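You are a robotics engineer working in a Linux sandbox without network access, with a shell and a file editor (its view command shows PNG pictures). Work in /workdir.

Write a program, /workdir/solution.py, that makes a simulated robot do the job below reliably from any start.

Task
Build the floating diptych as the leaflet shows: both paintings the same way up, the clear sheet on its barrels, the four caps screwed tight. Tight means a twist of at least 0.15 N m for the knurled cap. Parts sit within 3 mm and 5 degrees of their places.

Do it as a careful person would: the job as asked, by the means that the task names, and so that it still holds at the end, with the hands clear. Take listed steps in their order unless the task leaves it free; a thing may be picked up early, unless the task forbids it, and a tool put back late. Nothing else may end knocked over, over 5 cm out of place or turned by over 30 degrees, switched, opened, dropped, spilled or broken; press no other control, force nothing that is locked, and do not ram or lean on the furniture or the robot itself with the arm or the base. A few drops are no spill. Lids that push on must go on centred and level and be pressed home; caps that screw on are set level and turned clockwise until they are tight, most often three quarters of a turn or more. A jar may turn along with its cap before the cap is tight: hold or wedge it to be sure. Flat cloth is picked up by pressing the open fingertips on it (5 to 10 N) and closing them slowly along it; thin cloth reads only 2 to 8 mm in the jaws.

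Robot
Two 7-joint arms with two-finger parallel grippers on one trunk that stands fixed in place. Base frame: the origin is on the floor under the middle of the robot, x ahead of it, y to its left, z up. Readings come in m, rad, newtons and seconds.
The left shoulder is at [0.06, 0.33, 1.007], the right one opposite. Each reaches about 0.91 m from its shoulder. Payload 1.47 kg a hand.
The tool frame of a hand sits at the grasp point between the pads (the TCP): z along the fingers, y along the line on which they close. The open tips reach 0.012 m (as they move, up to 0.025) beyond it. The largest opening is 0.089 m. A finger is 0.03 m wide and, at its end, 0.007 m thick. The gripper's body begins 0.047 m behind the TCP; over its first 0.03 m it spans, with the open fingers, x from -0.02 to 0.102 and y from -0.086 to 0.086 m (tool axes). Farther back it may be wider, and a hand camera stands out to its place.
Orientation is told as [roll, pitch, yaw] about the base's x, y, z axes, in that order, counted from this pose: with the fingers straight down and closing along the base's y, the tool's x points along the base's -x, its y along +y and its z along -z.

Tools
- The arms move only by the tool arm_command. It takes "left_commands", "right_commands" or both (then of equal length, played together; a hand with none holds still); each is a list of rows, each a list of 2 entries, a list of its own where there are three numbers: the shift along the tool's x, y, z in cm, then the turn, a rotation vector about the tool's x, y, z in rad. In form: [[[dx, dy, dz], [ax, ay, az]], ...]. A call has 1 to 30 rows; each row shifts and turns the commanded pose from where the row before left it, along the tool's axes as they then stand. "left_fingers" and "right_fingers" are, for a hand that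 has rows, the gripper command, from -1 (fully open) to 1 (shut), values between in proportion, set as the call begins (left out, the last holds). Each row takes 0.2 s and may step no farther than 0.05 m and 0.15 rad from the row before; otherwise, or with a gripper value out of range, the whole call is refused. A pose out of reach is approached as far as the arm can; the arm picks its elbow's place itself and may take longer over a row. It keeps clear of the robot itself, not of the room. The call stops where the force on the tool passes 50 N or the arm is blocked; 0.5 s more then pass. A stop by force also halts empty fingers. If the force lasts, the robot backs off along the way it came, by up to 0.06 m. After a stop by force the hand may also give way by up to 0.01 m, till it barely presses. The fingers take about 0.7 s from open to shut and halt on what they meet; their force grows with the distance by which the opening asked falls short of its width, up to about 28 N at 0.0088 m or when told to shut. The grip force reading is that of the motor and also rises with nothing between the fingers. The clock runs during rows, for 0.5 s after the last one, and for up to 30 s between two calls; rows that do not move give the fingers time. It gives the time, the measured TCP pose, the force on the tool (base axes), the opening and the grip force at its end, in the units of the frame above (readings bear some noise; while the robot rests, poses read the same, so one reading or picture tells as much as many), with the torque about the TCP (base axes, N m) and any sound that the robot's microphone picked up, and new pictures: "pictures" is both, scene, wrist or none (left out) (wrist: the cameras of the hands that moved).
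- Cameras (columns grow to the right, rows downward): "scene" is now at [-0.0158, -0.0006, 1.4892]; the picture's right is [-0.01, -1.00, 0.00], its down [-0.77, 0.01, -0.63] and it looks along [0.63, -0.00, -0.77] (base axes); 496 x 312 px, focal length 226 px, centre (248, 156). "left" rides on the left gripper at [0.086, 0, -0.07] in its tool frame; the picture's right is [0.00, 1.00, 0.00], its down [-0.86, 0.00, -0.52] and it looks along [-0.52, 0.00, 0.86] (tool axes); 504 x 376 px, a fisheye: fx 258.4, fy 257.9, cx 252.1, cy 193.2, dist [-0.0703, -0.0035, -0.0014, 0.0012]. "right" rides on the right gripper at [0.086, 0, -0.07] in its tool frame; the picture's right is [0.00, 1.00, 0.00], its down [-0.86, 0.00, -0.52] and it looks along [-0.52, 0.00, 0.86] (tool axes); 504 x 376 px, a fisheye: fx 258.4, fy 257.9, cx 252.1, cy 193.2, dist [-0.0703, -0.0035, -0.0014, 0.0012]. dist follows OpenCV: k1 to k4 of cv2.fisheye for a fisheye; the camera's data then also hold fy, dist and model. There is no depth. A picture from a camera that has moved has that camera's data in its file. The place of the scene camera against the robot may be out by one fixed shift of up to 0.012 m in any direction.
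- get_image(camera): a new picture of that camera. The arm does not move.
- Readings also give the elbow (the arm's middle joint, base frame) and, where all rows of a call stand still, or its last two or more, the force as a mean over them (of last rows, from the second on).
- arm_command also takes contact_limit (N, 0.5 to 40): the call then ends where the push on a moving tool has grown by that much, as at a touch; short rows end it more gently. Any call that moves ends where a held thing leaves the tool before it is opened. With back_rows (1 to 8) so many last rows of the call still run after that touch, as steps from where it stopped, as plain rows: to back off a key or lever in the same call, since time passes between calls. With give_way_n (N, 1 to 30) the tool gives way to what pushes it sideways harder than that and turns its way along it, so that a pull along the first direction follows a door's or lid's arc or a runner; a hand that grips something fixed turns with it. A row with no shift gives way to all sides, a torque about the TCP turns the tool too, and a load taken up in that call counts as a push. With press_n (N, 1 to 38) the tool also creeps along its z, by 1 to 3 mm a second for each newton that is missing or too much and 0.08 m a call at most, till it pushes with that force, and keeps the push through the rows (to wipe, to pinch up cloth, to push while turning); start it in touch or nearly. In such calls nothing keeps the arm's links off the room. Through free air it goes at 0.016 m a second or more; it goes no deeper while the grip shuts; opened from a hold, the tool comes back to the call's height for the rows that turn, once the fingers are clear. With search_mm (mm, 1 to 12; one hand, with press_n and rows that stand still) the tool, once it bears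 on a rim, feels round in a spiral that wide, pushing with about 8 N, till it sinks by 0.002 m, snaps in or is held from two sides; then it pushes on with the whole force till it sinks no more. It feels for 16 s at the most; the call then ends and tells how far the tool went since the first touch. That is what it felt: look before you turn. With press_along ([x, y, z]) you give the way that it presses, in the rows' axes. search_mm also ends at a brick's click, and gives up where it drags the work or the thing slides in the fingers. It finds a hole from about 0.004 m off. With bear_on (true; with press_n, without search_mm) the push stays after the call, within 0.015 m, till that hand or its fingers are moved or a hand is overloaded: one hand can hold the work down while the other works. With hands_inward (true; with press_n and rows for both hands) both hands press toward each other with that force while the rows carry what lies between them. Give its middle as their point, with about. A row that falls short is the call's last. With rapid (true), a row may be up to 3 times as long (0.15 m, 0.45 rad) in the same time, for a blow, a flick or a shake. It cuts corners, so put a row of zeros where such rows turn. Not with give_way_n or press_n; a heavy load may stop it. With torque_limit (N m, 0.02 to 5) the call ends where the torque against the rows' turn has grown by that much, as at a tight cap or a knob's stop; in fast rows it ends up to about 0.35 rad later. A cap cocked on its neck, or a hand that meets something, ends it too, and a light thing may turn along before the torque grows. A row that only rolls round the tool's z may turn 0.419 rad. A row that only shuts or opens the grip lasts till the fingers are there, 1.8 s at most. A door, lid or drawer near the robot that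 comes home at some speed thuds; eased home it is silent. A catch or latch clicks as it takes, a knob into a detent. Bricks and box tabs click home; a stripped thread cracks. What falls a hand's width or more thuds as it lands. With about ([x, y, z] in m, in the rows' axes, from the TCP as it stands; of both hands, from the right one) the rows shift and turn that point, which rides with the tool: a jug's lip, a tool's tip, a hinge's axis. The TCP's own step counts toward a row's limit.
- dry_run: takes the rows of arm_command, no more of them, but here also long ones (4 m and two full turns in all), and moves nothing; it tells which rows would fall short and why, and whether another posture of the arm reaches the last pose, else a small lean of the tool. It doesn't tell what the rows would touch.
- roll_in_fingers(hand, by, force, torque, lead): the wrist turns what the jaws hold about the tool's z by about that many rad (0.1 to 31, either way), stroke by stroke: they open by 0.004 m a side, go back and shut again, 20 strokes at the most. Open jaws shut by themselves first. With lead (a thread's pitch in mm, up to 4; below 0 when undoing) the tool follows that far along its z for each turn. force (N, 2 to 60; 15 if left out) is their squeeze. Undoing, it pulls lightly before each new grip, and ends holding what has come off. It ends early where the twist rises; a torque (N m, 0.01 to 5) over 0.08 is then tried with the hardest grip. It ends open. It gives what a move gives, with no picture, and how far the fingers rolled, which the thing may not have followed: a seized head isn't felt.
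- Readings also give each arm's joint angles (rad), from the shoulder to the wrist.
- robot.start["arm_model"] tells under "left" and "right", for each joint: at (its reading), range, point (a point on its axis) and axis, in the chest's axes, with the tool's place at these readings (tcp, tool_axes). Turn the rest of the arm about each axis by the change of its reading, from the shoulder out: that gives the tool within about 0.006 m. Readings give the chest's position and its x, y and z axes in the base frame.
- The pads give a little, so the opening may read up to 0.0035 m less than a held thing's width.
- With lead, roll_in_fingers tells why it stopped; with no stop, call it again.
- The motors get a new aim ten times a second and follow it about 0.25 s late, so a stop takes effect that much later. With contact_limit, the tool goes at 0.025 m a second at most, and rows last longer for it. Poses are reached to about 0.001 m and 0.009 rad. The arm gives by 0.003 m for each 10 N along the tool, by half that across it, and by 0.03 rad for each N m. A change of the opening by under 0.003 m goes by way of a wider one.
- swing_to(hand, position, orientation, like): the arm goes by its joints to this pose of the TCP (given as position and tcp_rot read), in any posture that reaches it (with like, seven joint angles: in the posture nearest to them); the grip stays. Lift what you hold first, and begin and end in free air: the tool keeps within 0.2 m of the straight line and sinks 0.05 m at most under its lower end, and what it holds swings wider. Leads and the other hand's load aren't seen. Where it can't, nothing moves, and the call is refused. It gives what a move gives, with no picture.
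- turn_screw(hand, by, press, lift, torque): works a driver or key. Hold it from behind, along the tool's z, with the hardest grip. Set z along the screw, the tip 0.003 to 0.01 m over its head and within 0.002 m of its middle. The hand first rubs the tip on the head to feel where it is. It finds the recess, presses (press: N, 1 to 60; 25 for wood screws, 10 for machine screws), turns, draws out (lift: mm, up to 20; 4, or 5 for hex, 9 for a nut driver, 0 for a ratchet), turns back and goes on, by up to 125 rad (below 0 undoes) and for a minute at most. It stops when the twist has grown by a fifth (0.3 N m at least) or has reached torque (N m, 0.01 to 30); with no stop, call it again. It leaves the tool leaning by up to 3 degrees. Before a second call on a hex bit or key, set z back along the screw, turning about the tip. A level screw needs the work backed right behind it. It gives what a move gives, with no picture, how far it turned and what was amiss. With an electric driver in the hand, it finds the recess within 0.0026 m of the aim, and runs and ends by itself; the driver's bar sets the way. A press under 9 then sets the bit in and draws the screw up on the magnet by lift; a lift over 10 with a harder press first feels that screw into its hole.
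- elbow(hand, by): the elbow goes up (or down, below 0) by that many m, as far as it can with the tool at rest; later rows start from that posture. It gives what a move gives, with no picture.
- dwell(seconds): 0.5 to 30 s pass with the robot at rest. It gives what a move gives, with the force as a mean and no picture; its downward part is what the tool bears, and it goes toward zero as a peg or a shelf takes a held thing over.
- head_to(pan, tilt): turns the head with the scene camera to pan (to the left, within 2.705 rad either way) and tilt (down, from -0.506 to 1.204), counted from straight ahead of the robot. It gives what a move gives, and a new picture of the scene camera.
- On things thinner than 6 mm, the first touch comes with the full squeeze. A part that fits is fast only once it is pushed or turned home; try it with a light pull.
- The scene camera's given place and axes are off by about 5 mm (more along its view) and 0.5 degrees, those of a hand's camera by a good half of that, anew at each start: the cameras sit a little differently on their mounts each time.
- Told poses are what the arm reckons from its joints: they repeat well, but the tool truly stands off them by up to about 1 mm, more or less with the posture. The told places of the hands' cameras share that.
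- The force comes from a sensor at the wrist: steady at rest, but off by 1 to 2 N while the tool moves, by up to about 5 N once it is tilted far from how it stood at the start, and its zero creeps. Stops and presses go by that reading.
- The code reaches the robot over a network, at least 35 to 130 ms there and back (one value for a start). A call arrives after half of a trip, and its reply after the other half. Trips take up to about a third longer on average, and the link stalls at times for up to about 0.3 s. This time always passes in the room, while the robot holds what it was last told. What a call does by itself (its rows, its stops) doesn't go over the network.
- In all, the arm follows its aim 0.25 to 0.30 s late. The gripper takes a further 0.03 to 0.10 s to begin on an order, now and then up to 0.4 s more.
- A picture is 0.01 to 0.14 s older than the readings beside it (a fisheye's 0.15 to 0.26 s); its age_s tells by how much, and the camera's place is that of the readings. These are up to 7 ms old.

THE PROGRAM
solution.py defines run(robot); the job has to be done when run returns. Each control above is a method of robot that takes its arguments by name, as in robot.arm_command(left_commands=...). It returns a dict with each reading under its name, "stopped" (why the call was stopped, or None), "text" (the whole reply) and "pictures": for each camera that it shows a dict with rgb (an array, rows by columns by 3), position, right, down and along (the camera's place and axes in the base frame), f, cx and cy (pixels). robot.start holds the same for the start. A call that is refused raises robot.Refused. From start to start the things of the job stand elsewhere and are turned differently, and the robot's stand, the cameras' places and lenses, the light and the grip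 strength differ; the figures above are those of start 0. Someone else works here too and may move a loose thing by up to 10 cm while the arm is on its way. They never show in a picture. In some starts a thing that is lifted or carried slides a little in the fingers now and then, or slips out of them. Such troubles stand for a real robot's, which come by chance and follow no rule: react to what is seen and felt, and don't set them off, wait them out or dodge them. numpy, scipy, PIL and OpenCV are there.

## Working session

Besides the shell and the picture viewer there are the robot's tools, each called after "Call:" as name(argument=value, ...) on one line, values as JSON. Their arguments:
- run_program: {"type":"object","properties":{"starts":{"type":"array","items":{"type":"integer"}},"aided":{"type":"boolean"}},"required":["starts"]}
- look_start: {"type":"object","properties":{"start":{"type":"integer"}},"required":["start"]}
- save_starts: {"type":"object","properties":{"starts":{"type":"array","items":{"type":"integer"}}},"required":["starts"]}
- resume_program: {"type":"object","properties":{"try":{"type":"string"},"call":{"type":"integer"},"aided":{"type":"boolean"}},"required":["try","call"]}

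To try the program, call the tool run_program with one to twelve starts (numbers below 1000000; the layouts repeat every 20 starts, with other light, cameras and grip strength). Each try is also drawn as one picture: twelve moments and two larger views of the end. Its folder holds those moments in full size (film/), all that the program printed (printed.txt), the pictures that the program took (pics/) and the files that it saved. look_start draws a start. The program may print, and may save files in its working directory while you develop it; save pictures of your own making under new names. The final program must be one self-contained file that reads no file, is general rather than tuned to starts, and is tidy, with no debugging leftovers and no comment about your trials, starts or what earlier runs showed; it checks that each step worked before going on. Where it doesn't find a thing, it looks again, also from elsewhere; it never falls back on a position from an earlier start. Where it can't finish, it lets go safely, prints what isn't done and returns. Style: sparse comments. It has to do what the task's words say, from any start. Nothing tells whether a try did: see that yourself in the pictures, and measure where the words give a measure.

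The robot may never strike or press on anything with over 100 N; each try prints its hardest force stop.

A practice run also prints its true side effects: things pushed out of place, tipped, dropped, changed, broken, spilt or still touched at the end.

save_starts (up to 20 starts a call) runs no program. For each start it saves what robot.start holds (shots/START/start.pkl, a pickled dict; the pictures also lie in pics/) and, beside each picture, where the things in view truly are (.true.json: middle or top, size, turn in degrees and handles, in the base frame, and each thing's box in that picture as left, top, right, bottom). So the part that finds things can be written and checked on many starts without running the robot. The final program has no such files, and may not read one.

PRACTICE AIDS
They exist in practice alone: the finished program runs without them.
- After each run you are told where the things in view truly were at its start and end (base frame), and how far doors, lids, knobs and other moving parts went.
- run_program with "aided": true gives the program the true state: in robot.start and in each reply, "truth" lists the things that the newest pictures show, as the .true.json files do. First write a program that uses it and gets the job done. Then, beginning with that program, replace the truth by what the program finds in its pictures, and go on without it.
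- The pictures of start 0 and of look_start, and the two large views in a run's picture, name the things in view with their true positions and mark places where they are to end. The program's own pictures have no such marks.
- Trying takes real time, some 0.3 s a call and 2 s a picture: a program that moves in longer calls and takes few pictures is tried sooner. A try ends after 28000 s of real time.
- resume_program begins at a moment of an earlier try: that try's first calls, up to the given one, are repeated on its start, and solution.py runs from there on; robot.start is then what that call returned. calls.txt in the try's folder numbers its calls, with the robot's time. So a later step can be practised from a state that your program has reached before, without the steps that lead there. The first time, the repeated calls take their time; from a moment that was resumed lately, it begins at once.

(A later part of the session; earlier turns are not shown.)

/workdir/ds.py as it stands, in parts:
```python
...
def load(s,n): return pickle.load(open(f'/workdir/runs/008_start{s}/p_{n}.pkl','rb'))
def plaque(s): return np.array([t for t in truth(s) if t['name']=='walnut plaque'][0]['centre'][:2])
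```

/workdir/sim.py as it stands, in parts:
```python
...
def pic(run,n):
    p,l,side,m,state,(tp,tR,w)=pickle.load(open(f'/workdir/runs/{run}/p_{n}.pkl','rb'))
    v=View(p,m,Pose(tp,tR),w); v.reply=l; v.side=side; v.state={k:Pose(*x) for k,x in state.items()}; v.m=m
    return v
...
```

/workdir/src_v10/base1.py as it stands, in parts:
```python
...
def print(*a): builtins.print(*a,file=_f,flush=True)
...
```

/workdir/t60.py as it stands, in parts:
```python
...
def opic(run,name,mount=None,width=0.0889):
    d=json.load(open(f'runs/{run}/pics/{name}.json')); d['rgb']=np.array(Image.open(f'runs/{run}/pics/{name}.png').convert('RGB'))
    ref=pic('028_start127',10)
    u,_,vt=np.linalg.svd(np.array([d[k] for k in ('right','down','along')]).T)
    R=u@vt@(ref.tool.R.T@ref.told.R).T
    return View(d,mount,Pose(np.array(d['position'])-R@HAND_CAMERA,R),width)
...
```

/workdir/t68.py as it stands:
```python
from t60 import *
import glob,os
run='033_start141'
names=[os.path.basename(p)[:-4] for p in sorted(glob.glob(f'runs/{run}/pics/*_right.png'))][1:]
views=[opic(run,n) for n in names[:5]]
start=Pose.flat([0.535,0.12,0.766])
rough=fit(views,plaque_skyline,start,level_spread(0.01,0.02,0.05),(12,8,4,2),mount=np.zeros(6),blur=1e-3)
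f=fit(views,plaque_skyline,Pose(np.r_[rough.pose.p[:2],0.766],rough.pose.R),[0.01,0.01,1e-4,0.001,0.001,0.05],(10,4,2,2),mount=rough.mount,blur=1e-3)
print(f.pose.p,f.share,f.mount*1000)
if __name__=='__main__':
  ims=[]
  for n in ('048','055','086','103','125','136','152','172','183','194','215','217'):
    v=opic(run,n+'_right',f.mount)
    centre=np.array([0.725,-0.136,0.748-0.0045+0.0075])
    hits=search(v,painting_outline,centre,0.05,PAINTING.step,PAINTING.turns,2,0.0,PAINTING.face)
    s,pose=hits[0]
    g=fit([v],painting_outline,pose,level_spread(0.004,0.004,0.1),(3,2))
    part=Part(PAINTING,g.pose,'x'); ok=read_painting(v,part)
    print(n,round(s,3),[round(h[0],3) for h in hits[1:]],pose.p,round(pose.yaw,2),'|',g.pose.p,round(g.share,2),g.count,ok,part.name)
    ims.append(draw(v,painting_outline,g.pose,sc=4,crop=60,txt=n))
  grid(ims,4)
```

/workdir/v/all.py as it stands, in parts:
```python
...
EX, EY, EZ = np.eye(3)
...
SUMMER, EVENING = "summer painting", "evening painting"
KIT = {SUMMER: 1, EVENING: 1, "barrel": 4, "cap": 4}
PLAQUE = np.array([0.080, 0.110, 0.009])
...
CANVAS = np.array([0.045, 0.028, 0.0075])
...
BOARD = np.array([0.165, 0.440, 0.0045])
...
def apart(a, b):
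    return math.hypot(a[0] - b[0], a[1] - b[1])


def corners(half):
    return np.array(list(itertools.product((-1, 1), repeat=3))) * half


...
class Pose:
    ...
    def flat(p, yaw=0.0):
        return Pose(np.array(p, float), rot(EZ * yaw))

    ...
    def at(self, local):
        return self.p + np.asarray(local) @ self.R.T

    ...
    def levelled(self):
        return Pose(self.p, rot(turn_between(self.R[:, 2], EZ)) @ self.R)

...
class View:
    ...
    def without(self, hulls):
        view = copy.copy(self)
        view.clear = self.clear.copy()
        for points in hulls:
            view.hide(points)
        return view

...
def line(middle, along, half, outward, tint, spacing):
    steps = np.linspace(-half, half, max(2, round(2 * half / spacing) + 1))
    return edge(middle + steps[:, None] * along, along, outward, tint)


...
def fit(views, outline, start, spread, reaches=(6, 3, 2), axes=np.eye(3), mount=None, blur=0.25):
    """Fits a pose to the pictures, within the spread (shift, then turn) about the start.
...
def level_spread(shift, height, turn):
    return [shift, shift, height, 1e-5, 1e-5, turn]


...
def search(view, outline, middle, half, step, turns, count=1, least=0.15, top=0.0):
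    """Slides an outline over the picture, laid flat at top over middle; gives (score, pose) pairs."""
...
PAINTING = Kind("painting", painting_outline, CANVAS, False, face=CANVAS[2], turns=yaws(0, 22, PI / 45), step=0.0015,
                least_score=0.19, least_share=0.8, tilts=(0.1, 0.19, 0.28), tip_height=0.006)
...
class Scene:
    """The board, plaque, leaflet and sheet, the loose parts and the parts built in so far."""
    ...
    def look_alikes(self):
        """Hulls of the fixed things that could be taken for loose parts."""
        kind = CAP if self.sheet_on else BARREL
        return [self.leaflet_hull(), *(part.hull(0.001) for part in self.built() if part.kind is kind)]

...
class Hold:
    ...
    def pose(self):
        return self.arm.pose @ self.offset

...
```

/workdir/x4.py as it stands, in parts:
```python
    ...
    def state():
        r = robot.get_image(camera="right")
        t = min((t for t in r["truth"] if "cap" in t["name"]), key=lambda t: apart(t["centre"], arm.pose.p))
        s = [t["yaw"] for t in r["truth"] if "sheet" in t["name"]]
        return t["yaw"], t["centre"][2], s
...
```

View /workdir/v/a.png

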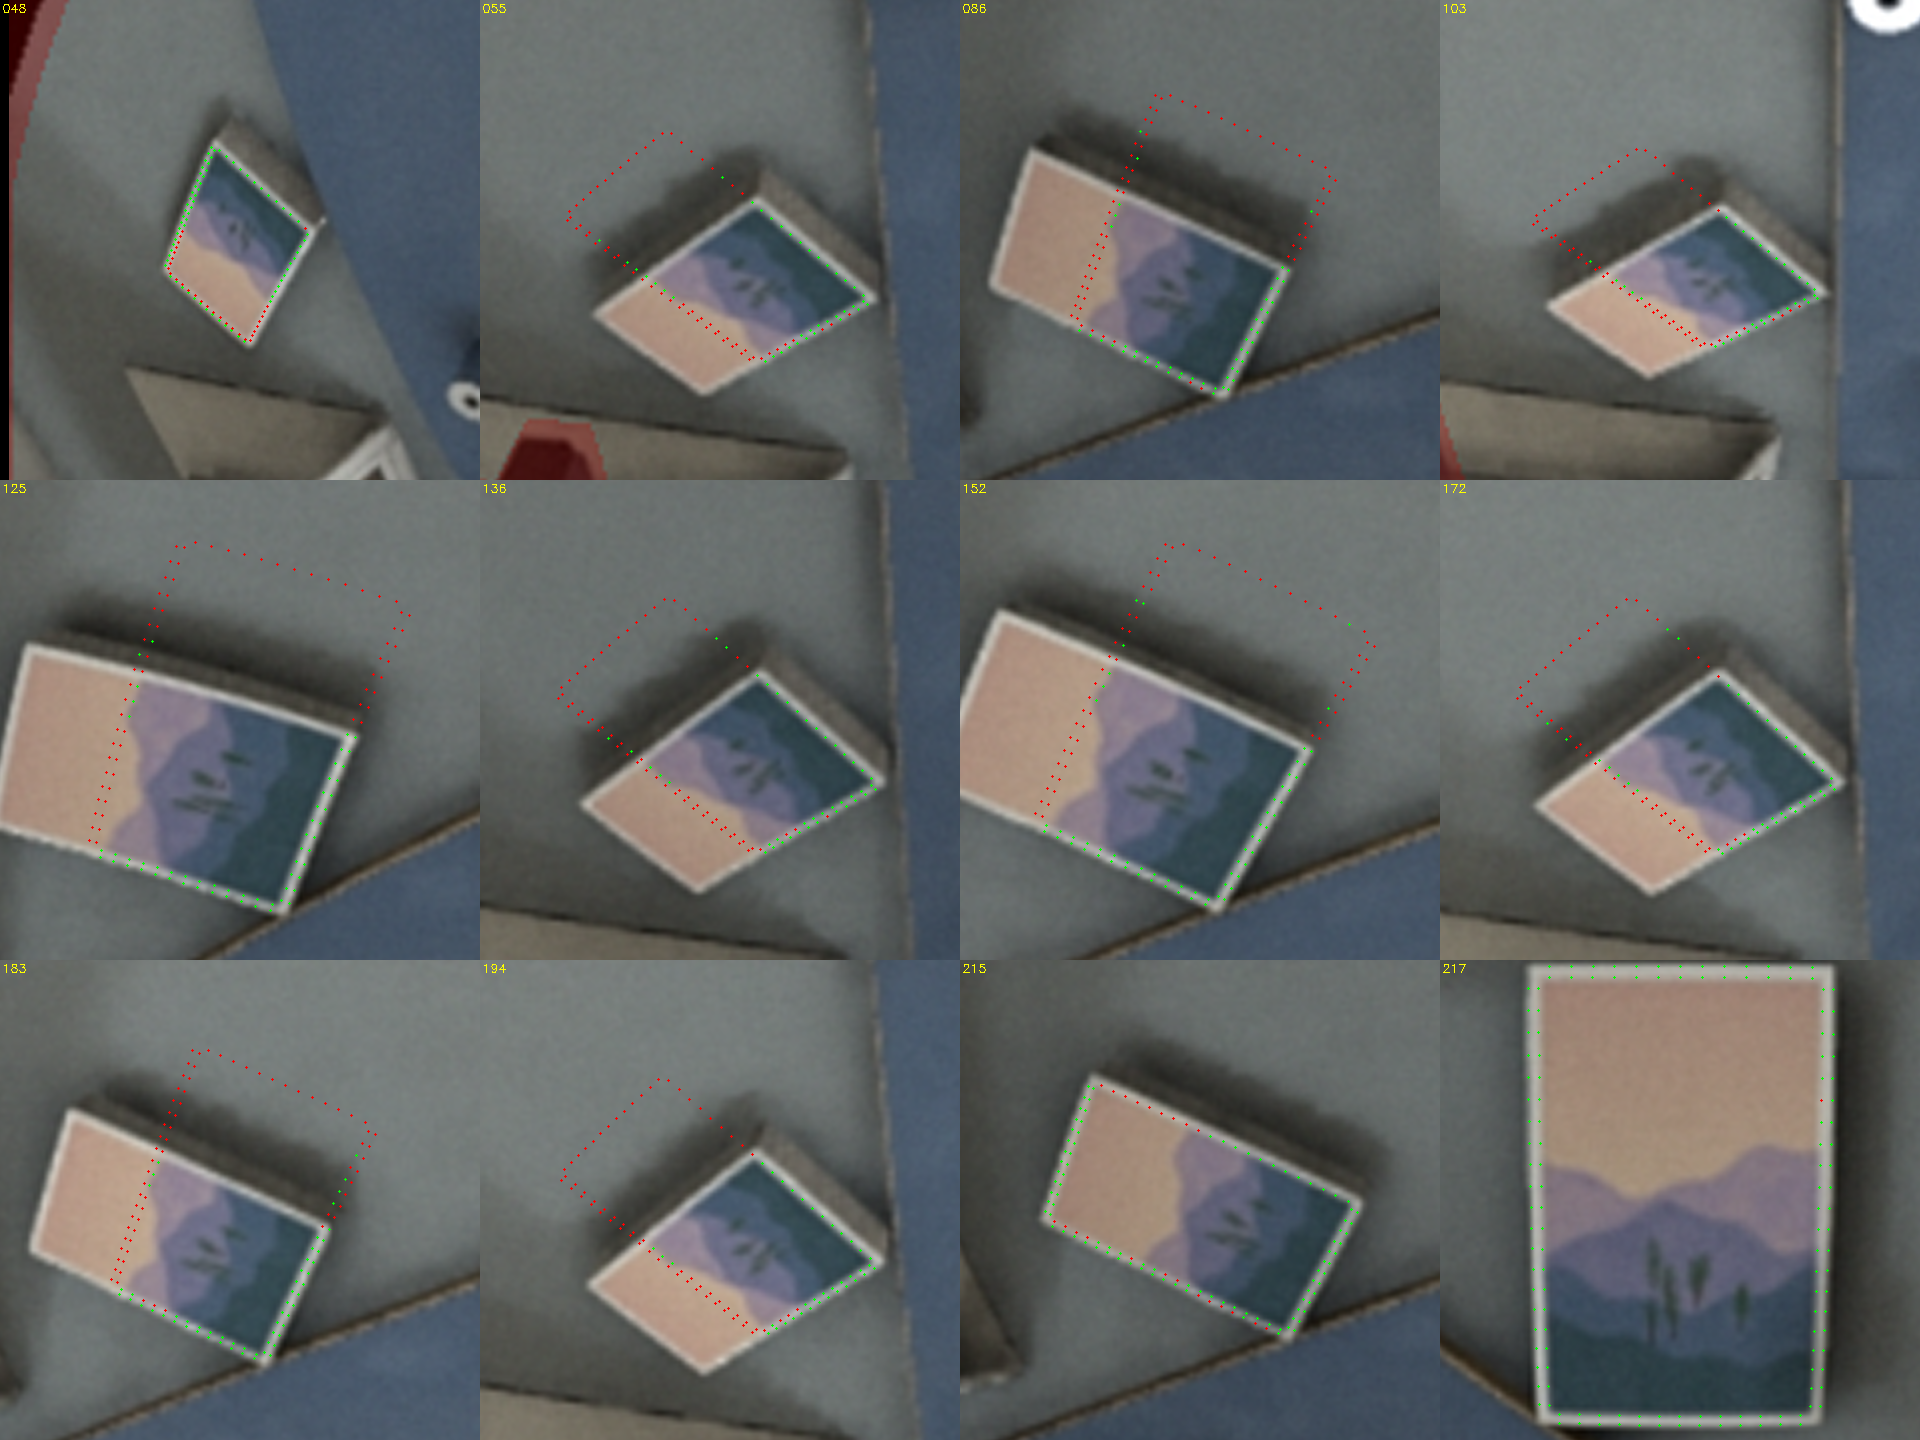

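```bash
cd /workdir && cat > t69.py <<'E'
from t68 import *
log.on=True
def scene():
    sc=Scene(); sc.plaque=f.pose.levelled(); sc.board=Pose.flat([0.504,0.12,0.748]); sc.leaflet=Pose.flat([0.821-0.095,0.159+0.015,0.739],math.radians(-9))
    sc.stand=sc.sheet=Pose.flat([0.525,0.42,0.795])
    return sc
sc=scene()
vs=[opic(run,n+'_right',f.mount) for n in ('045','048','050','052','055')]
lf=fit(vs,leaflet_outline,sc.leaflet,level_spread(0.01,1e-5,0.04),(12,6,3,2)); print(lf.pose.p,lf.pose.yaw,lf.share)
for n,spot in (('048',(-0.08,-0.19)),('055',(0.12,-0.27)),('086',(0.12,-0.27)),('103',(0.12,-0.27)),('125',(0.12,-0.27)),('136',(0.12,-0.27)),('152',(0.12,-0.27)),('215',(0.12,-0.27))):
    sc=scene(); sc.leaflet=lf.pose
    v=opic(run,n+'_right',f.mount)
    mid=sc.board.at([*spot,0])
    vv=v.without(sc.look_alikes()+[sc.plaque.at(corners(PLAQUE+0.002)-EZ*PLAQUE[2])])
    print('==',n)
    for dz in (BOARD[2],0,2*BOARD[2]):
        hits=search(vv,painting_outline,np.r_[mid[:2],sc.table+dz+CANVAS[2]],0.22,PAINTING.step,PAINTING.turns,8,0.19,PAINTING.face)
        print('  dz',dz,[(round(s,2),p.p[:2].round(3).tolist(),round(p.yaw,2)) for s,p in hits])
    log.on=False; sc.spot(v,mid,0.22); log.on=True
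    print('  ',[(p.name,p.pose.p.round(3).tolist(),round(p.score,2)) for p in sc.sightings if p.kind is PAINTING])
E
python t69.py
```

```text
[0.5339 0.1205 0.766 ] 0.975736568457539 [ 0.9568  0.9147  2.1815 -6.5005  2.0201 -6.0928]
[0.7284 0.1757 0.739 ] -0.1541857778001248 0.711864406779661
== 048
  dz 0.0045 [(0.67, [0.379, -0.272], 0.63), (0.26, [0.284, -0.194], -0.77), (0.25, [0.325, -0.246], 0.63), (0.23, [0.206, -0.288], 1.47), (0.22, [0.444, -0.29], 0.7), (0.22, [0.205, 0.03], -1.33), (0.22, [0.208, -0.01], 1.47), (0.21, [0.644, -0.186], 0.63)]
  dz 0 [(0.6, [0.379, -0.271], 0.63), (0.25, [0.277, -0.187], -0.77), (0.22, [0.324, -0.244], 0.63), (0.21, [0.204, -0.003], 1.47), (0.21, [0.444, -0.29], 0.7), (0.2, [0.204, -0.034], 1.47), (0.2, [0.458, 0.002], 0.49), (0.19, [0.638, 0.035], 1.47)]
  dz 0.009 [(0.55, [0.38, -0.274], 0.63), (0.28, [0.211, -0.289], 1.47), (0.27, [0.284, -0.194], -0.77), (0.24, [0.33, -0.244], 0.63), (0.23, [0.64, -0.188], 0.63), (0.22, [0.212, -0.03], 1.47), (0.22, [0.21, 0.014], -1.33), (0.21, [0.45, -0.289], 0.63)]
   [('summer painting', [0.38, -0.274, 0.756], 0.48)]
== 055
  dz 0.0045 [(0.29, [0.406, -0.315], 0.7), (0.28, [0.723, -0.165], -0.91), (0.28, [0.753, -0.186], 0.7), (0.27, [0.534, -0.35], 0.0), (0.24, [0.668, -0.186], -0.91), (0.24, [0.694, -0.095], 0.63), (0.24, [0.411, -0.35], 0.0), (0.23, [0.777, -0.098], -0.91)]
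  dz 0 [(0.33, [0.726, -0.136], 0.63), (0.31, [0.746, -0.189], 0.7), (0.29, [0.405, -0.31], 0.7), (0.27, [0.544, -0.348], 0.0), (0.26, [0.501, -0.348], 0.0), (0.25, [0.696, -0.092], 0.63), (0.23, [0.456, -0.348], 0.0), (0.22, [0.78, -0.092], -0.91)]
  dz 0.009 [(0.29, [0.722, -0.17], -0.91), (0.29, [0.75, -0.191], 0.7), (0.29, [0.414, -0.315], 0.7), (0.27, [0.403, -0.279], -0.91), (0.27, [0.546, -0.351], 0.0), (0.26, [0.51, -0.351], 0.0), (0.26, [0.474, -0.351], 0.0), (0.26, [0.666, -0.189], -0.91)]
   []
== 086
  dz 0.0045 [(0.39, [0.724, -0.164], -0.91), (0.35, [0.702, -0.134], -0.91), (0.31, [0.794, -0.086], 0.63), (0.28, [0.654, 0.024], 1.54), (0.27, [0.642, -0.298], -0.07), (0.24, [0.568, -0.297], 0.07), (0.23, [0.753, -0.186], 0.7), (0.22, [0.654, -0.056], -1.54)]
  dz 0 [(0.41, [0.722, -0.161], -0.91), (0.29, [0.796, -0.087], 0.63), (0.27, [0.651, 0.03], 1.54), (0.27, [0.639, -0.298], -0.07), (0.24, [0.75, -0.185], 0.63), (0.24, [0.651, -0.018], -1.54), (0.24, [0.543, -0.3], 0.0), (0.22, [0.543, -0.345], 0.0)]
  dz 0.009 [(0.39, [0.726, -0.167], -0.98), (0.28, [0.778, -0.096], -0.91), (0.27, [0.656, 0.021], 1.54), (0.27, [0.644, -0.297], 0.0), (0.26, [0.656, -0.02], -1.54), (0.23, [0.572, -0.297], 0.07), (0.21, [0.549, -0.345], 0.0), (0.21, [0.592, 0.007], 0.0)]
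   []
== 103
  dz 0.0045 [(0.29, [0.724, -0.165], -0.91), (0.26, [0.502, -0.351], 0.0), (0.25, [0.694, -0.17], -1.54), (0.25, [0.651, -0.293], 1.54), (0.25, [0.644, 0.024], 1.54), (0.22, [0.774, -0.09], -0.91), (0.2, [0.681, 0.034], -1.54), (0.2, [0.696, -0.228], -1.54)]
  dz 0 [(0.34, [0.726, -0.135], 0.7), (0.27, [0.75, -0.186], 0.7), (0.26, [0.5, -0.35], 0.0), (0.25, [0.694, -0.158], -1.54), (0.25, [0.65, -0.288], 1.54), (0.24, [0.644, 0.028], 1.54), (0.23, [0.692, -0.093], 0.63), (0.23, [0.776, -0.086], -0.91)]
  dz 0.009 [(0.28, [0.723, -0.171], -0.91), (0.25, [0.694, -0.167], -1.54), (0.24, [0.69, -0.107], 0.63), (0.24, [0.644, 0.019], 1.54), (0.23, [0.651, -0.294], 1.47), (0.23, [0.772, -0.096], -0.91), (0.23, [0.507, -0.353], 0.0), (0.22, [0.477, -0.353], 0.0)]
   []
== 125
  dz 0.0045 [(0.39, [0.724, -0.162], -0.91), (0.33, [0.774, -0.089], -0.91), (0.31, [0.776, -0.189], -0.91), (0.27, [0.656, -0.279], 1.54), (0.27, [0.639, 0.019], 0.21), (0.26, [0.7, -0.262], -1.54), (0.26, [0.59, 0.013], 0.07), (0.24, [0.699, -0.021], -1.54)]
  dz 0 [(0.52, [0.724, -0.136], 0.63), (0.34, [0.774, -0.086], -0.91), (0.3, [0.774, -0.188], -0.91), (0.27, [0.633, 0.016], 0.0), (0.26, [0.627, -0.297], 0.0), (0.24, [0.699, -0.262], -1.54), (0.24, [0.698, -0.015], -1.54), (0.22, [0.654, -0.188], 0.63)]
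  dz 0.009 [(0.43, [0.726, -0.165], -0.91), (0.34, [0.774, -0.092], -0.91), (0.3, [0.772, -0.194], -0.91), (0.28, [0.64, 0.013], 0.21), (0.26, [0.63, -0.296], 0.0), (0.25, [0.657, -0.278], 1.54), (0.25, [0.594, 0.007], 0.07), (0.24, [0.702, -0.264], -1.54)]
   []
== 136
  dz 0.0045 [(0.34, [0.406, -0.348], 0.0), (0.32, [0.722, -0.165], -0.91), (0.28, [0.668, -0.185], -0.91), (0.28, [0.744, -0.192], 0.7), (0.27, [0.564, -0.348], 0.0), (0.25, [0.699, -0.136], -0.91), (0.25, [0.592, -0.348], 0.0), (0.25, [0.621, -0.348], 0.0)]
  dz 0 [(0.36, [0.724, -0.138], 0.63), (0.29, [0.746, -0.189], 0.7), (0.28, [0.403, -0.347], 0.0), (0.26, [0.633, -0.348], 0.0), (0.25, [0.648, -0.285], 1.47), (0.25, [0.447, -0.348], 0.0), (0.23, [0.771, -0.083], -0.84), (0.23, [0.562, -0.348], 0.0)]
  dz 0.009 [(0.3, [0.722, -0.17], -0.98), (0.28, [0.412, -0.35], 0.0), (0.28, [0.668, -0.189], -0.91), (0.27, [0.626, -0.35], 0.0), (0.23, [0.69, -0.102], 0.7), (0.23, [0.792, -0.095], 0.56), (0.22, [0.764, -0.089], -0.91), (0.22, [0.564, -0.35], 0.0)]
   [('summer painting', [0.561, -0.348, 0.746], 0.03)]
== 152
  dz 0.0045 [(0.42, [0.724, -0.162], -0.91), (0.32, [0.634, 0.018], 0.0), (0.3, [0.795, -0.086], 0.63), (0.29, [0.652, 0.045], -1.54), (0.26, [0.59, 0.016], 0.07), (0.26, [0.654, -0.276], 1.54), (0.25, [0.754, -0.183], 0.7), (0.25, [0.7, -0.195], -1.54)]
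  dz 0 [(0.47, [0.724, -0.136], 0.63), (0.31, [0.634, 0.022], 0.07), (0.31, [0.796, -0.087], 0.63), (0.28, [0.754, -0.182], 0.7), (0.26, [0.585, 0.021], 0.07), (0.26, [0.633, -0.298], 0.0), (0.25, [0.716, -0.032], 0.0), (0.23, [0.699, -0.262], -1.54)]
  dz 0.009 [(0.38, [0.726, -0.164], -0.98), (0.35, [0.704, -0.134], -0.91), (0.33, [0.636, 0.013], 0.0), (0.31, [0.795, -0.087], 0.63), (0.26, [0.592, 0.013], 0.07), (0.25, [0.658, -0.274], 1.54), (0.24, [0.702, -0.012], -1.54), (0.2, [0.603, -0.294], 0.0)]
   []
== 215
  dz 0.0045 [(0.41, [0.724, -0.161], -0.91), (0.37, [0.702, -0.132], -0.91), (0.3, [0.774, -0.086], -0.91), (0.3, [0.634, 0.01], 0.0), (0.29, [0.636, -0.296], 0.0), (0.29, [0.652, 0.042], -1.54), (0.28, [0.754, -0.183], 0.7), (0.23, [0.516, -0.297], 0.0)]
  dz 0 [(0.47, [0.724, -0.135], 0.63), (0.31, [0.633, 0.016], 0.0), (0.3, [0.776, -0.086], -0.91), (0.28, [0.754, -0.18], 0.7), (0.28, [0.633, -0.296], 0.0), (0.23, [0.543, -0.298], 0.0), (0.23, [0.699, -0.245], -1.54), (0.23, [0.586, 0.019], 0.0)]
  dz 0.009 [(0.36, [0.726, -0.164], -0.98), (0.31, [0.774, -0.087], -0.91), (0.31, [0.656, 0.037], -1.54), (0.3, [0.638, 0.004], 0.0), (0.28, [0.639, -0.296], 0.0), (0.28, [0.754, -0.186], 0.7), (0.25, [0.52, -0.297], 0.0), (0.23, [0.594, 0.01], 0.07)]
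   []
```

```bash
cd /workdir && nproc && ls shots | tr '\n' ' '; echo; ls shots/0 shots/0/pics 2>/dev/null; python - <<'E'
import json,glob
t=json.load(open(sorted(glob.glob('/workdir/shots/*/pics/*scene.true.json'))[0])); print(type(t), t if len(str(t))<1500 else str(t)[:1500])
E
ls -d runs/0*_start* | while read d; do if [ -f $d/log.txt ]; then echo -n "${d#runs/} "; fi; done; echo; grep -h "board\|  pic" runs/028_start127/log.txt | head -20 | cut -c1-150
```

```text
2
0 1 10 11 12 13 14 15 16 17 18 19 2 3 4 5 6 7 8 9 
shots/0:
pics
start.pkl

shots/0/pics:
000_left.json
000_left.png
000_left.true.json
000_right.json
000_right.png
000_right.true.json
000_scene.json
000_scene.png
000_scene.true.json
<class 'dict'> {'time_s': 0.0, 'things': [{'name': 'summer painting', 'centre': [0.487, 0.153, 0.756], 'size': [0.056, 0.09, 0.015], 'yaw': -51.0, 'tilt': 0, 'foot_top_z': [0.749, 0.764], 'box': [195, 163, 220, 186]}, {'name': 'evening painting', 'centre': [0.675, -0.17, 0.756], 'size': [0.056, 0.09, 0.015], 'yaw': -90.0, 'tilt': 0, 'foot_top_z': [0.749, 0.764], 'box': [277, 131, 292, 147]}, {'name': 'clear cover sheet', 'centre': [0.625, 0.32, 0.796], 'size': [0.22, 0.16, 0.004], 'yaw': -90.0, 'tilt': 0, 'foot_top_z': [0.794, 0.798], 'box': [138, 128, 199, 157]}, {'name': 'spacer barrel', 'centre': [0.713, -0.491, 0.751], 'size': [0.019, 0.018, 0.022], 'yaw': 164.0, 'tilt': 0, 'foot_top_z': [0.74, 0.762]}, {'name': 'spacer barrel', 'centre': [0.463, -0.055, 0.76], 'size': [0.019, 0.018, 0.022], 'yaw': 145.0, 'tilt': 0, 'foot_top_z': [0.749, 0.771], 'box': [258, 174, 263, 182]}, {'name': 'spacer barrel', 'centre': [0.794, -0.33, 0.749], 'size': [0.019, 0.018, 0.022], 'yaw': 93.0, 'tilt': 90, 'foot_top_z': [0.737, 0.761]}, {'name': 'spacer barrel', 'centre': [0.696, -0.325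, 0.76], 'size': [0.019, 0.018, 0.022], 'yaw': -179.0, 'tilt': 0, 'foot_top_z': [0.749, 0.771]}, {'name': 'knurled cap', 'centre': [0.497, -0.113, 0.756], 'size': [0.025, 0.025, 0.014], 'yaw': -62.0, 'tilt': 0, 'foot_top_z': [0.749, 0.763], 'box': [271, 168, 278, 175]}, {'name': 'knurled cap', 'centre': [0.433, -0.22, 0.753], 'size': [0.025, 0.025, 0.014], 'yaw': -61.0, 'tilt': 33, 'foot_top_z': [0.737, 0.768], 'box': [300,
005_start7 006_start7 007_start7 008_start0 008_start10 008_start12 008_start13 008_start15 008_start17 008_start19 008_start2 008_start3 008_start5 008_start8 008_start9 009_start27 009_start36 009_start38 010_start42 010_start44 010_start46 010_start47 010_start56 010_start58 011_start42 011_start44 011_start46 011_start52 011_start58 011_start59 011_start60 011_start63 014_start41 014_start42 014_start52 014_start59 014_start60 014_start63 015_start1002 015_start1006 015_start1010 015_start1016 016_start1020 016_start1023 016_start1024 016_start1027 016_start1029 016_start1032 016_start1034 016_start1038 017_start1024 018_start1023 019_start100 019_start101 019_start102 019_start103 019_start104 019_start105 019_start106 019_start107 019_start108 019_start109 020_start103 021_start103 023_start110 023_start111 023_start112 023_start113 023_start114 023_start115 023_start116 023_start117 023_start118 023_start119 024_start1041 024_start1043 024_start1047 024_start1048 024_start1051 024_start1054 024_start1055 024_start1059 025_start1061 025_start1063 025_start1067 025_start1068 025_start1071 025_start1074 025_start1075 025_start1079 026_start1080 026_start1082 026_start1083 026_start1085 026_start1086 026_start1088 026_start1089 026_start1093 028_start127 
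5    pic 1 left
7    pic 2 left
9    pic 3 left
11    pic 4 left
13    pic 5 left
19    pic 6 left
22    pic 7 right
24    pic 8 right
26    pic 9 right
28    pic 10 right
31    pic 11 right
38    pic 12 right
41    pic 13 right
43    pic 14 right
45    pic 15 right
47    pic 16 right
47 board [0.4054 0.1205 0.7477] -0.004 0.86 leaflet [0.6198 0.1855 0.7387] 0.064 0.84 [0.0006 0.0032 0.0000]
50    pic 17 right
54    pic 18 right
57    pic 19 right
```

```bash
cd /workdir && cat > mkset.py <<'E'
from t60 import *
import re,os
log.on=False
def truth_of(start):
    things={}
    for t in json.load(open(f'shots/{start%20}/pics/000_scene.true.json'))['things']: things.setdefault(t['name'],[]).append(t)
    return things
SPOTS=[(-0.06,0.03),(-0.08,-0.19),(-0.07,-0.43),(0.14,-0.45),(0.12,-0.27)]
cases=[]
for d in sorted(glob.glob('runs/0*_start*')):
    run=d.split('/')[1]; k=int(run[:3]); start=int(run.split('start')[1])
    if k<14 or k in (17,18,20,21,29,30,31,32): continue
    T=truth_of(start)
    if os.path.exists(d+'/log.txt'):
        ns=[]; line=None
        for l in open(d+'/log.txt'):
            m=re.match(r'(\d+)\s+pic (\d+) (\w+)',l)
            if m: ns.append(int(m.group(2)))
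            m=re.match(r'\d+ board \[([^\]]*)\] (\S+) \S+ leaflet \[([^\]]*)\] (\S+)',l)
            if m: line=m; break
        if not line: continue
        vs=[pic(run,n) for n in ns[-5:]]
        board=Pose.flat(np.array(line.group(1).split(),float),float(line.group(2))); leaflet=Pose.flat(np.array(line.group(3).split(),float),float(line.group(4)))
        plaque,sheet=vs[0].state['plaque'],vs[0].state['sheet']
        src=[('p',n) for n in ns[-5:]]; mount=None
    elif k in (27,33):
        names=[os.path.basename(p)[:-4] for p in sorted(glob.glob(f'{d}/pics/*_right.png'))][1:]
        views=[opic(run,n) for n in names[:5]]
        c=T['walnut plaque'][0]['centre']; start_=Pose.flat([c[0],c[1],0.766])
        rough=fit(views,plaque_skyline,start_,level_spread(0.01,0.02,0.05),(12,8,4,2),mount=np.zeros(6),blur=1e-3)
        f=fit(views,plaque_skyline,Pose(np.r_[rough.pose.p[:2],0.766],rough.pose.R),[0.01,0.01,1e-4,0.001,0.001,0.05],(10,4,2,2),mount=rough.mount,blur=1e-3)
        plaque=f.pose.levelled(); mount=f.mount
        other=[c for c in cases if c['start']%20==start%20][-1]
        board,leaflet,sheet=(Pose(*other[x]) for x in ('board','leaflet','sheet')); board=Pose(np.r_[board.p[:2],0.748],board.R)
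        src=[('o',n) for n in names[5:10]]
        if f.share<0.8: print('bad calib',run); continue
    else: continue
    cases.append(dict(run=run,start=start,src=src,mount=mount,truth=T,**{k:(p.p,p.R) for k,p in dict(board=board,leaflet=leaflet,plaque=plaque,sheet=sheet).items()}))
pickle.dump(cases,open('surveys.pkl','wb')); print(len(cases))
E
python mkset.py; cat > sv.py <<'E'
from t60 import *
import time,sys
log.on=False
SPOTS=[(-0.06,0.03),(-0.08,-0.19),(-0.07,-0.43),(0.14,-0.45),(0.12,-0.27)]
cases=pickle.load(open('surveys.pkl','rb'))
def load(c):
    sc=Scene(); sc.board,sc.leaflet,sc.plaque,sc.sheet=(Pose(*c[k]) for k in ('board','leaflet','plaque','sheet')); sc.stand=sc.sheet
    vs=[pic(c['run'],n) if t=='p' else opic(c['run'],n,c['mount']) for t,n in c['src']]
    return sc,[(sc.board.at([x,y,0]),v) for (x,y),v in zip(SPOTS,vs)]
def one(c):
    sc,views=load(c)
    if 'P' in sys.argv: sc.kinds_left=lambda on:[PAINTING]
    t=time.process_time()
    for spot,v in views: sc.spot(v,spot,0.22)
    t=time.process_time()-t
    out=[]
    for name,key in ((SUMMER,SUMMER),(EVENING,EVENING),('barrel','spacer barrel'),('cap','knurled cap')):
        if 'P' in sys.argv and name in ('barrel','cap'): continue
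        for th in c['truth'].get(key,[]):
            near=[p for p in sc.loose if p.name==name and apart(p.pose.p,th['centre'])<0.015]
            out.append((name,th['centre'],th.get('tilt'),round(near[0].score,2) if near else None))
    false=[(p.name,p.pose.p.round(3).tolist(),round(p.score,2)) for p in sc.sightings if p.kind is PAINTING and all(apart(p.pose.p,th['centre'])>0.015 for th in c['truth'][p.name])]
    return c['run'],out,false,t
if __name__=='__main__':
    import multiprocessing as mp
    with mp.get_context('fork').Pool(2) as pool: res=pool.map(one,cases,1)
    for run,out,false,t in res:
        miss=[o for o in out if o[3] is None or (o[3]<0.08 and 'painting' in o[0])]
        if miss or any(f[2]>0.06 for f in false): print(run,miss,[f for f in false if f[2]>0.06])
    for name in KIT:
        s=[o[3] for r in res for o in r[1] if o[0]==name]
        if s: print(name,len(s),'missed',sum(x is None for x in s),np.percentile([x for x in s if x is not None],[0,5,25,50]))
    print('false',sum(len(r[2]) for r in res),'cpu',np.mean([r[3] for r in res]))
E
time python sv.py
```

```text
85
014_start41 [('evening painting', [0.725, -0.136, 0.747], 0, None)] []
014_start52 [('barrel', [0.534, -0.332, 0.749], 90, None)] []
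014_start59 [('barrel', [0.361, -0.173, 0.749], 90, None)] [('summer painting', [0.473, -0.089, 0.756], 0.07)]
014_start60 [('summer painting', [0.487, 0.153, 0.756], 0, 0.05), ('barrel', [0.794, -0.33, 0.749], 90, None)] []
014_start63 [('barrel', [0.439, -0.437, 0.749], 90, None)] [('evening painting', [0.403, -0.072, 0.774], 0.12)]
015_start1002 [('evening painting', [0.751, -0.274, 0.753], 7, 0.06), ('cap', [0.665, -0.416, 0.756], 0, None), ('cap', [0.541, -0.401, 0.756], 0, None)] []
015_start1010 [('evening painting', [0.617, -0.395, 0.747], 0, None), ('cap', [0.444, -0.371, 0.747], 0, None)] []
016_start1020 [('summer painting', [0.487, 0.153, 0.756], 0, None), ('barrel', [0.794, -0.33, 0.749], 90, None), ('cap', [0.497, -0.113, 0.756], 0, None), ('cap', [0.497, -0.464, 0.747], 0, None)] [('evening painting', [0.671, -0.104, 0.752], 0.07)]
016_start1023 [] [('summer painting', [0.399, -0.064, 0.753], 0.09)]
016_start1024 [('cap', [0.596, -0.133, 0.756], 0, None)] []
016_start1027 [('cap', [0.317, -0.24, 0.756], 0, None)] []
016_start1032 [('barrel', [0.534, -0.332, 0.749], 90, None), ('cap', [0.673, -0.31, 0.756], 0, None)] []
016_start1038 [('cap', [0.45, -0.306, 0.756], 0, None)] []
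019_start102 [('evening painting', [0.751, -0.274, 0.753], 7, None)] []
019_start103 [] [('evening painting', [0.402, -0.072, 0.774], 0.1)]
019_start104 [('cap', [0.596, -0.133, 0.756], 0, None)] []
019_start106 [('cap', [0.377, 0.023, 0.756], 0, None), ('cap', [0.323, -0.273, 0.756], 0, None)] []
019_start107 [('cap', [0.317, -0.24, 0.756], 0, None), ('cap', [0.568, -0.278, 0.756], 0, None)] []
023_start110 [('evening painting', [0.617, -0.395, 0.747], 0, None)] []
023_start111 [('cap', [0.529, -0.162, 0.756], 0, None)] []
023_start112 [('barrel', [0.534, -0.332, 0.749], 90, None)] []
023_start113 [('summer painting', [0.696, -0.257, 0.753], 7, None)] [('summer painting', [0.676, -0.275, 0.757], 0.07)]
023_start114 [('cap', [0.401, -0.328, 0.756], 0, None)] []
023_start115 [('cap', [0.28, -0.303, 0.756], 0, None)] []
023_start116 [('cap', [0.666, -0.323, 0.756], 0, None), ('cap', [0.674, -0.256, 0.756], 0, None)] []
023_start117 [('summer painting', [0.337, -0.327, 0.756], 17, 0.05), ('cap', [0.411, -0.114, 0.756], 0, None)] []
023_start119 [('barrel', [0.361, -0.173, 0.749], 90, None)] []
024_start1041 [('evening painting', [0.725, -0.136, 0.747], 0, None)] []
024_start1047 [('evening painting', [0.61, -0.127, 0.753], 6, None), ('cap', [0.317, -0.24, 0.756], 0, None)] []
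024_start1055 [('cap', [0.559, -0.315, 0.756], 0, None), ('cap', [0.28, -0.303, 0.756], 0, None)] []
024_start1059 [('barrel', [0.361, -0.173, 0.749], 90, None)] []
025_start1061 [('evening painting', [0.725, -0.136, 0.747], 0, None)] []
025_start1063 [] [('evening painting', [0.403, -0.073, 0.774], 0.1)]
025_start1067 [('cap', [0.317, -0.24, 0.756], 0, None)] []
025_start1068 [('cap', [0.247, -0.285, 0.756], 0, None)] []
025_start1079 [('barrel', [0.361, -0.173, 0.749], 90, None)] []
026_start1082 [('evening painting', [0.751, -0.274, 0.753], 7, None), ('cap', [0.665, -0.416, 0.756], 0, None)] []
026_start1083 [('barrel', [0.439, -0.437, 0.749], 90, None)] [('evening painting', [0.4, -0.062, 0.751], 0.12)]
026_start1089 [('cap', [0.36, -0.402, 0.756], 0, None)] []
026_start1093 [('summer painting', [0.696, -0.257, 0.753], 7, None)] []
027_start120 [('barrel', [0.794, -0.33, 0.749], 90, None), ('cap', [0.497, -0.464, 0.747], 0, None)] []
027_start121 [('evening painting', [0.725, -0.136, 0.747], 0, None)] []
027_start122 [('evening painting', [0.751, -0.274, 0.753], 7, 0.05), ('cap', [0.665, -0.416, 0.756], 0, None)] []
027_start123 [] [('evening painting', [0.401, -0.074, 0.773], 0.11)]
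027_start124 [('cap', [0.596, -0.133, 0.756], 0, None)] []
027_start126 [('cap', [0.385, -0.378, 0.747], 0, None), ('cap', [0.323, -0.273, 0.756], 0, None)] []
033_start133 [('summer painting', [0.696, -0.257, 0.753], 7, None)] []
033_start134 [('barrel', [0.641, -0.02, 0.76], 0, None)] []
033_start137 [('summer painting', [0.337, -0.327, 0.756], 17, 0.04)] []
033_start139 [('barrel', [0.361, -0.173, 0.749], 90, None)] []
033_start141 [('evening painting', [0.725, -0.136, 0.747], 0, None)] []
summer painting 85 missed 4 [0.04 0.11 0.33 0.39]
evening painting 85 missed 10 [0.05  0.087 0.19  0.33 ]
barrel 340 missed 14 [0.13 0.37 0.41 0.44]
cap 340 missed 32 [0.03 0.08 0.13 0.17]
false 75 cpu 4.12614676904706
real	3m0.929s
user	5m41.528s
sys	0m12.020s
```

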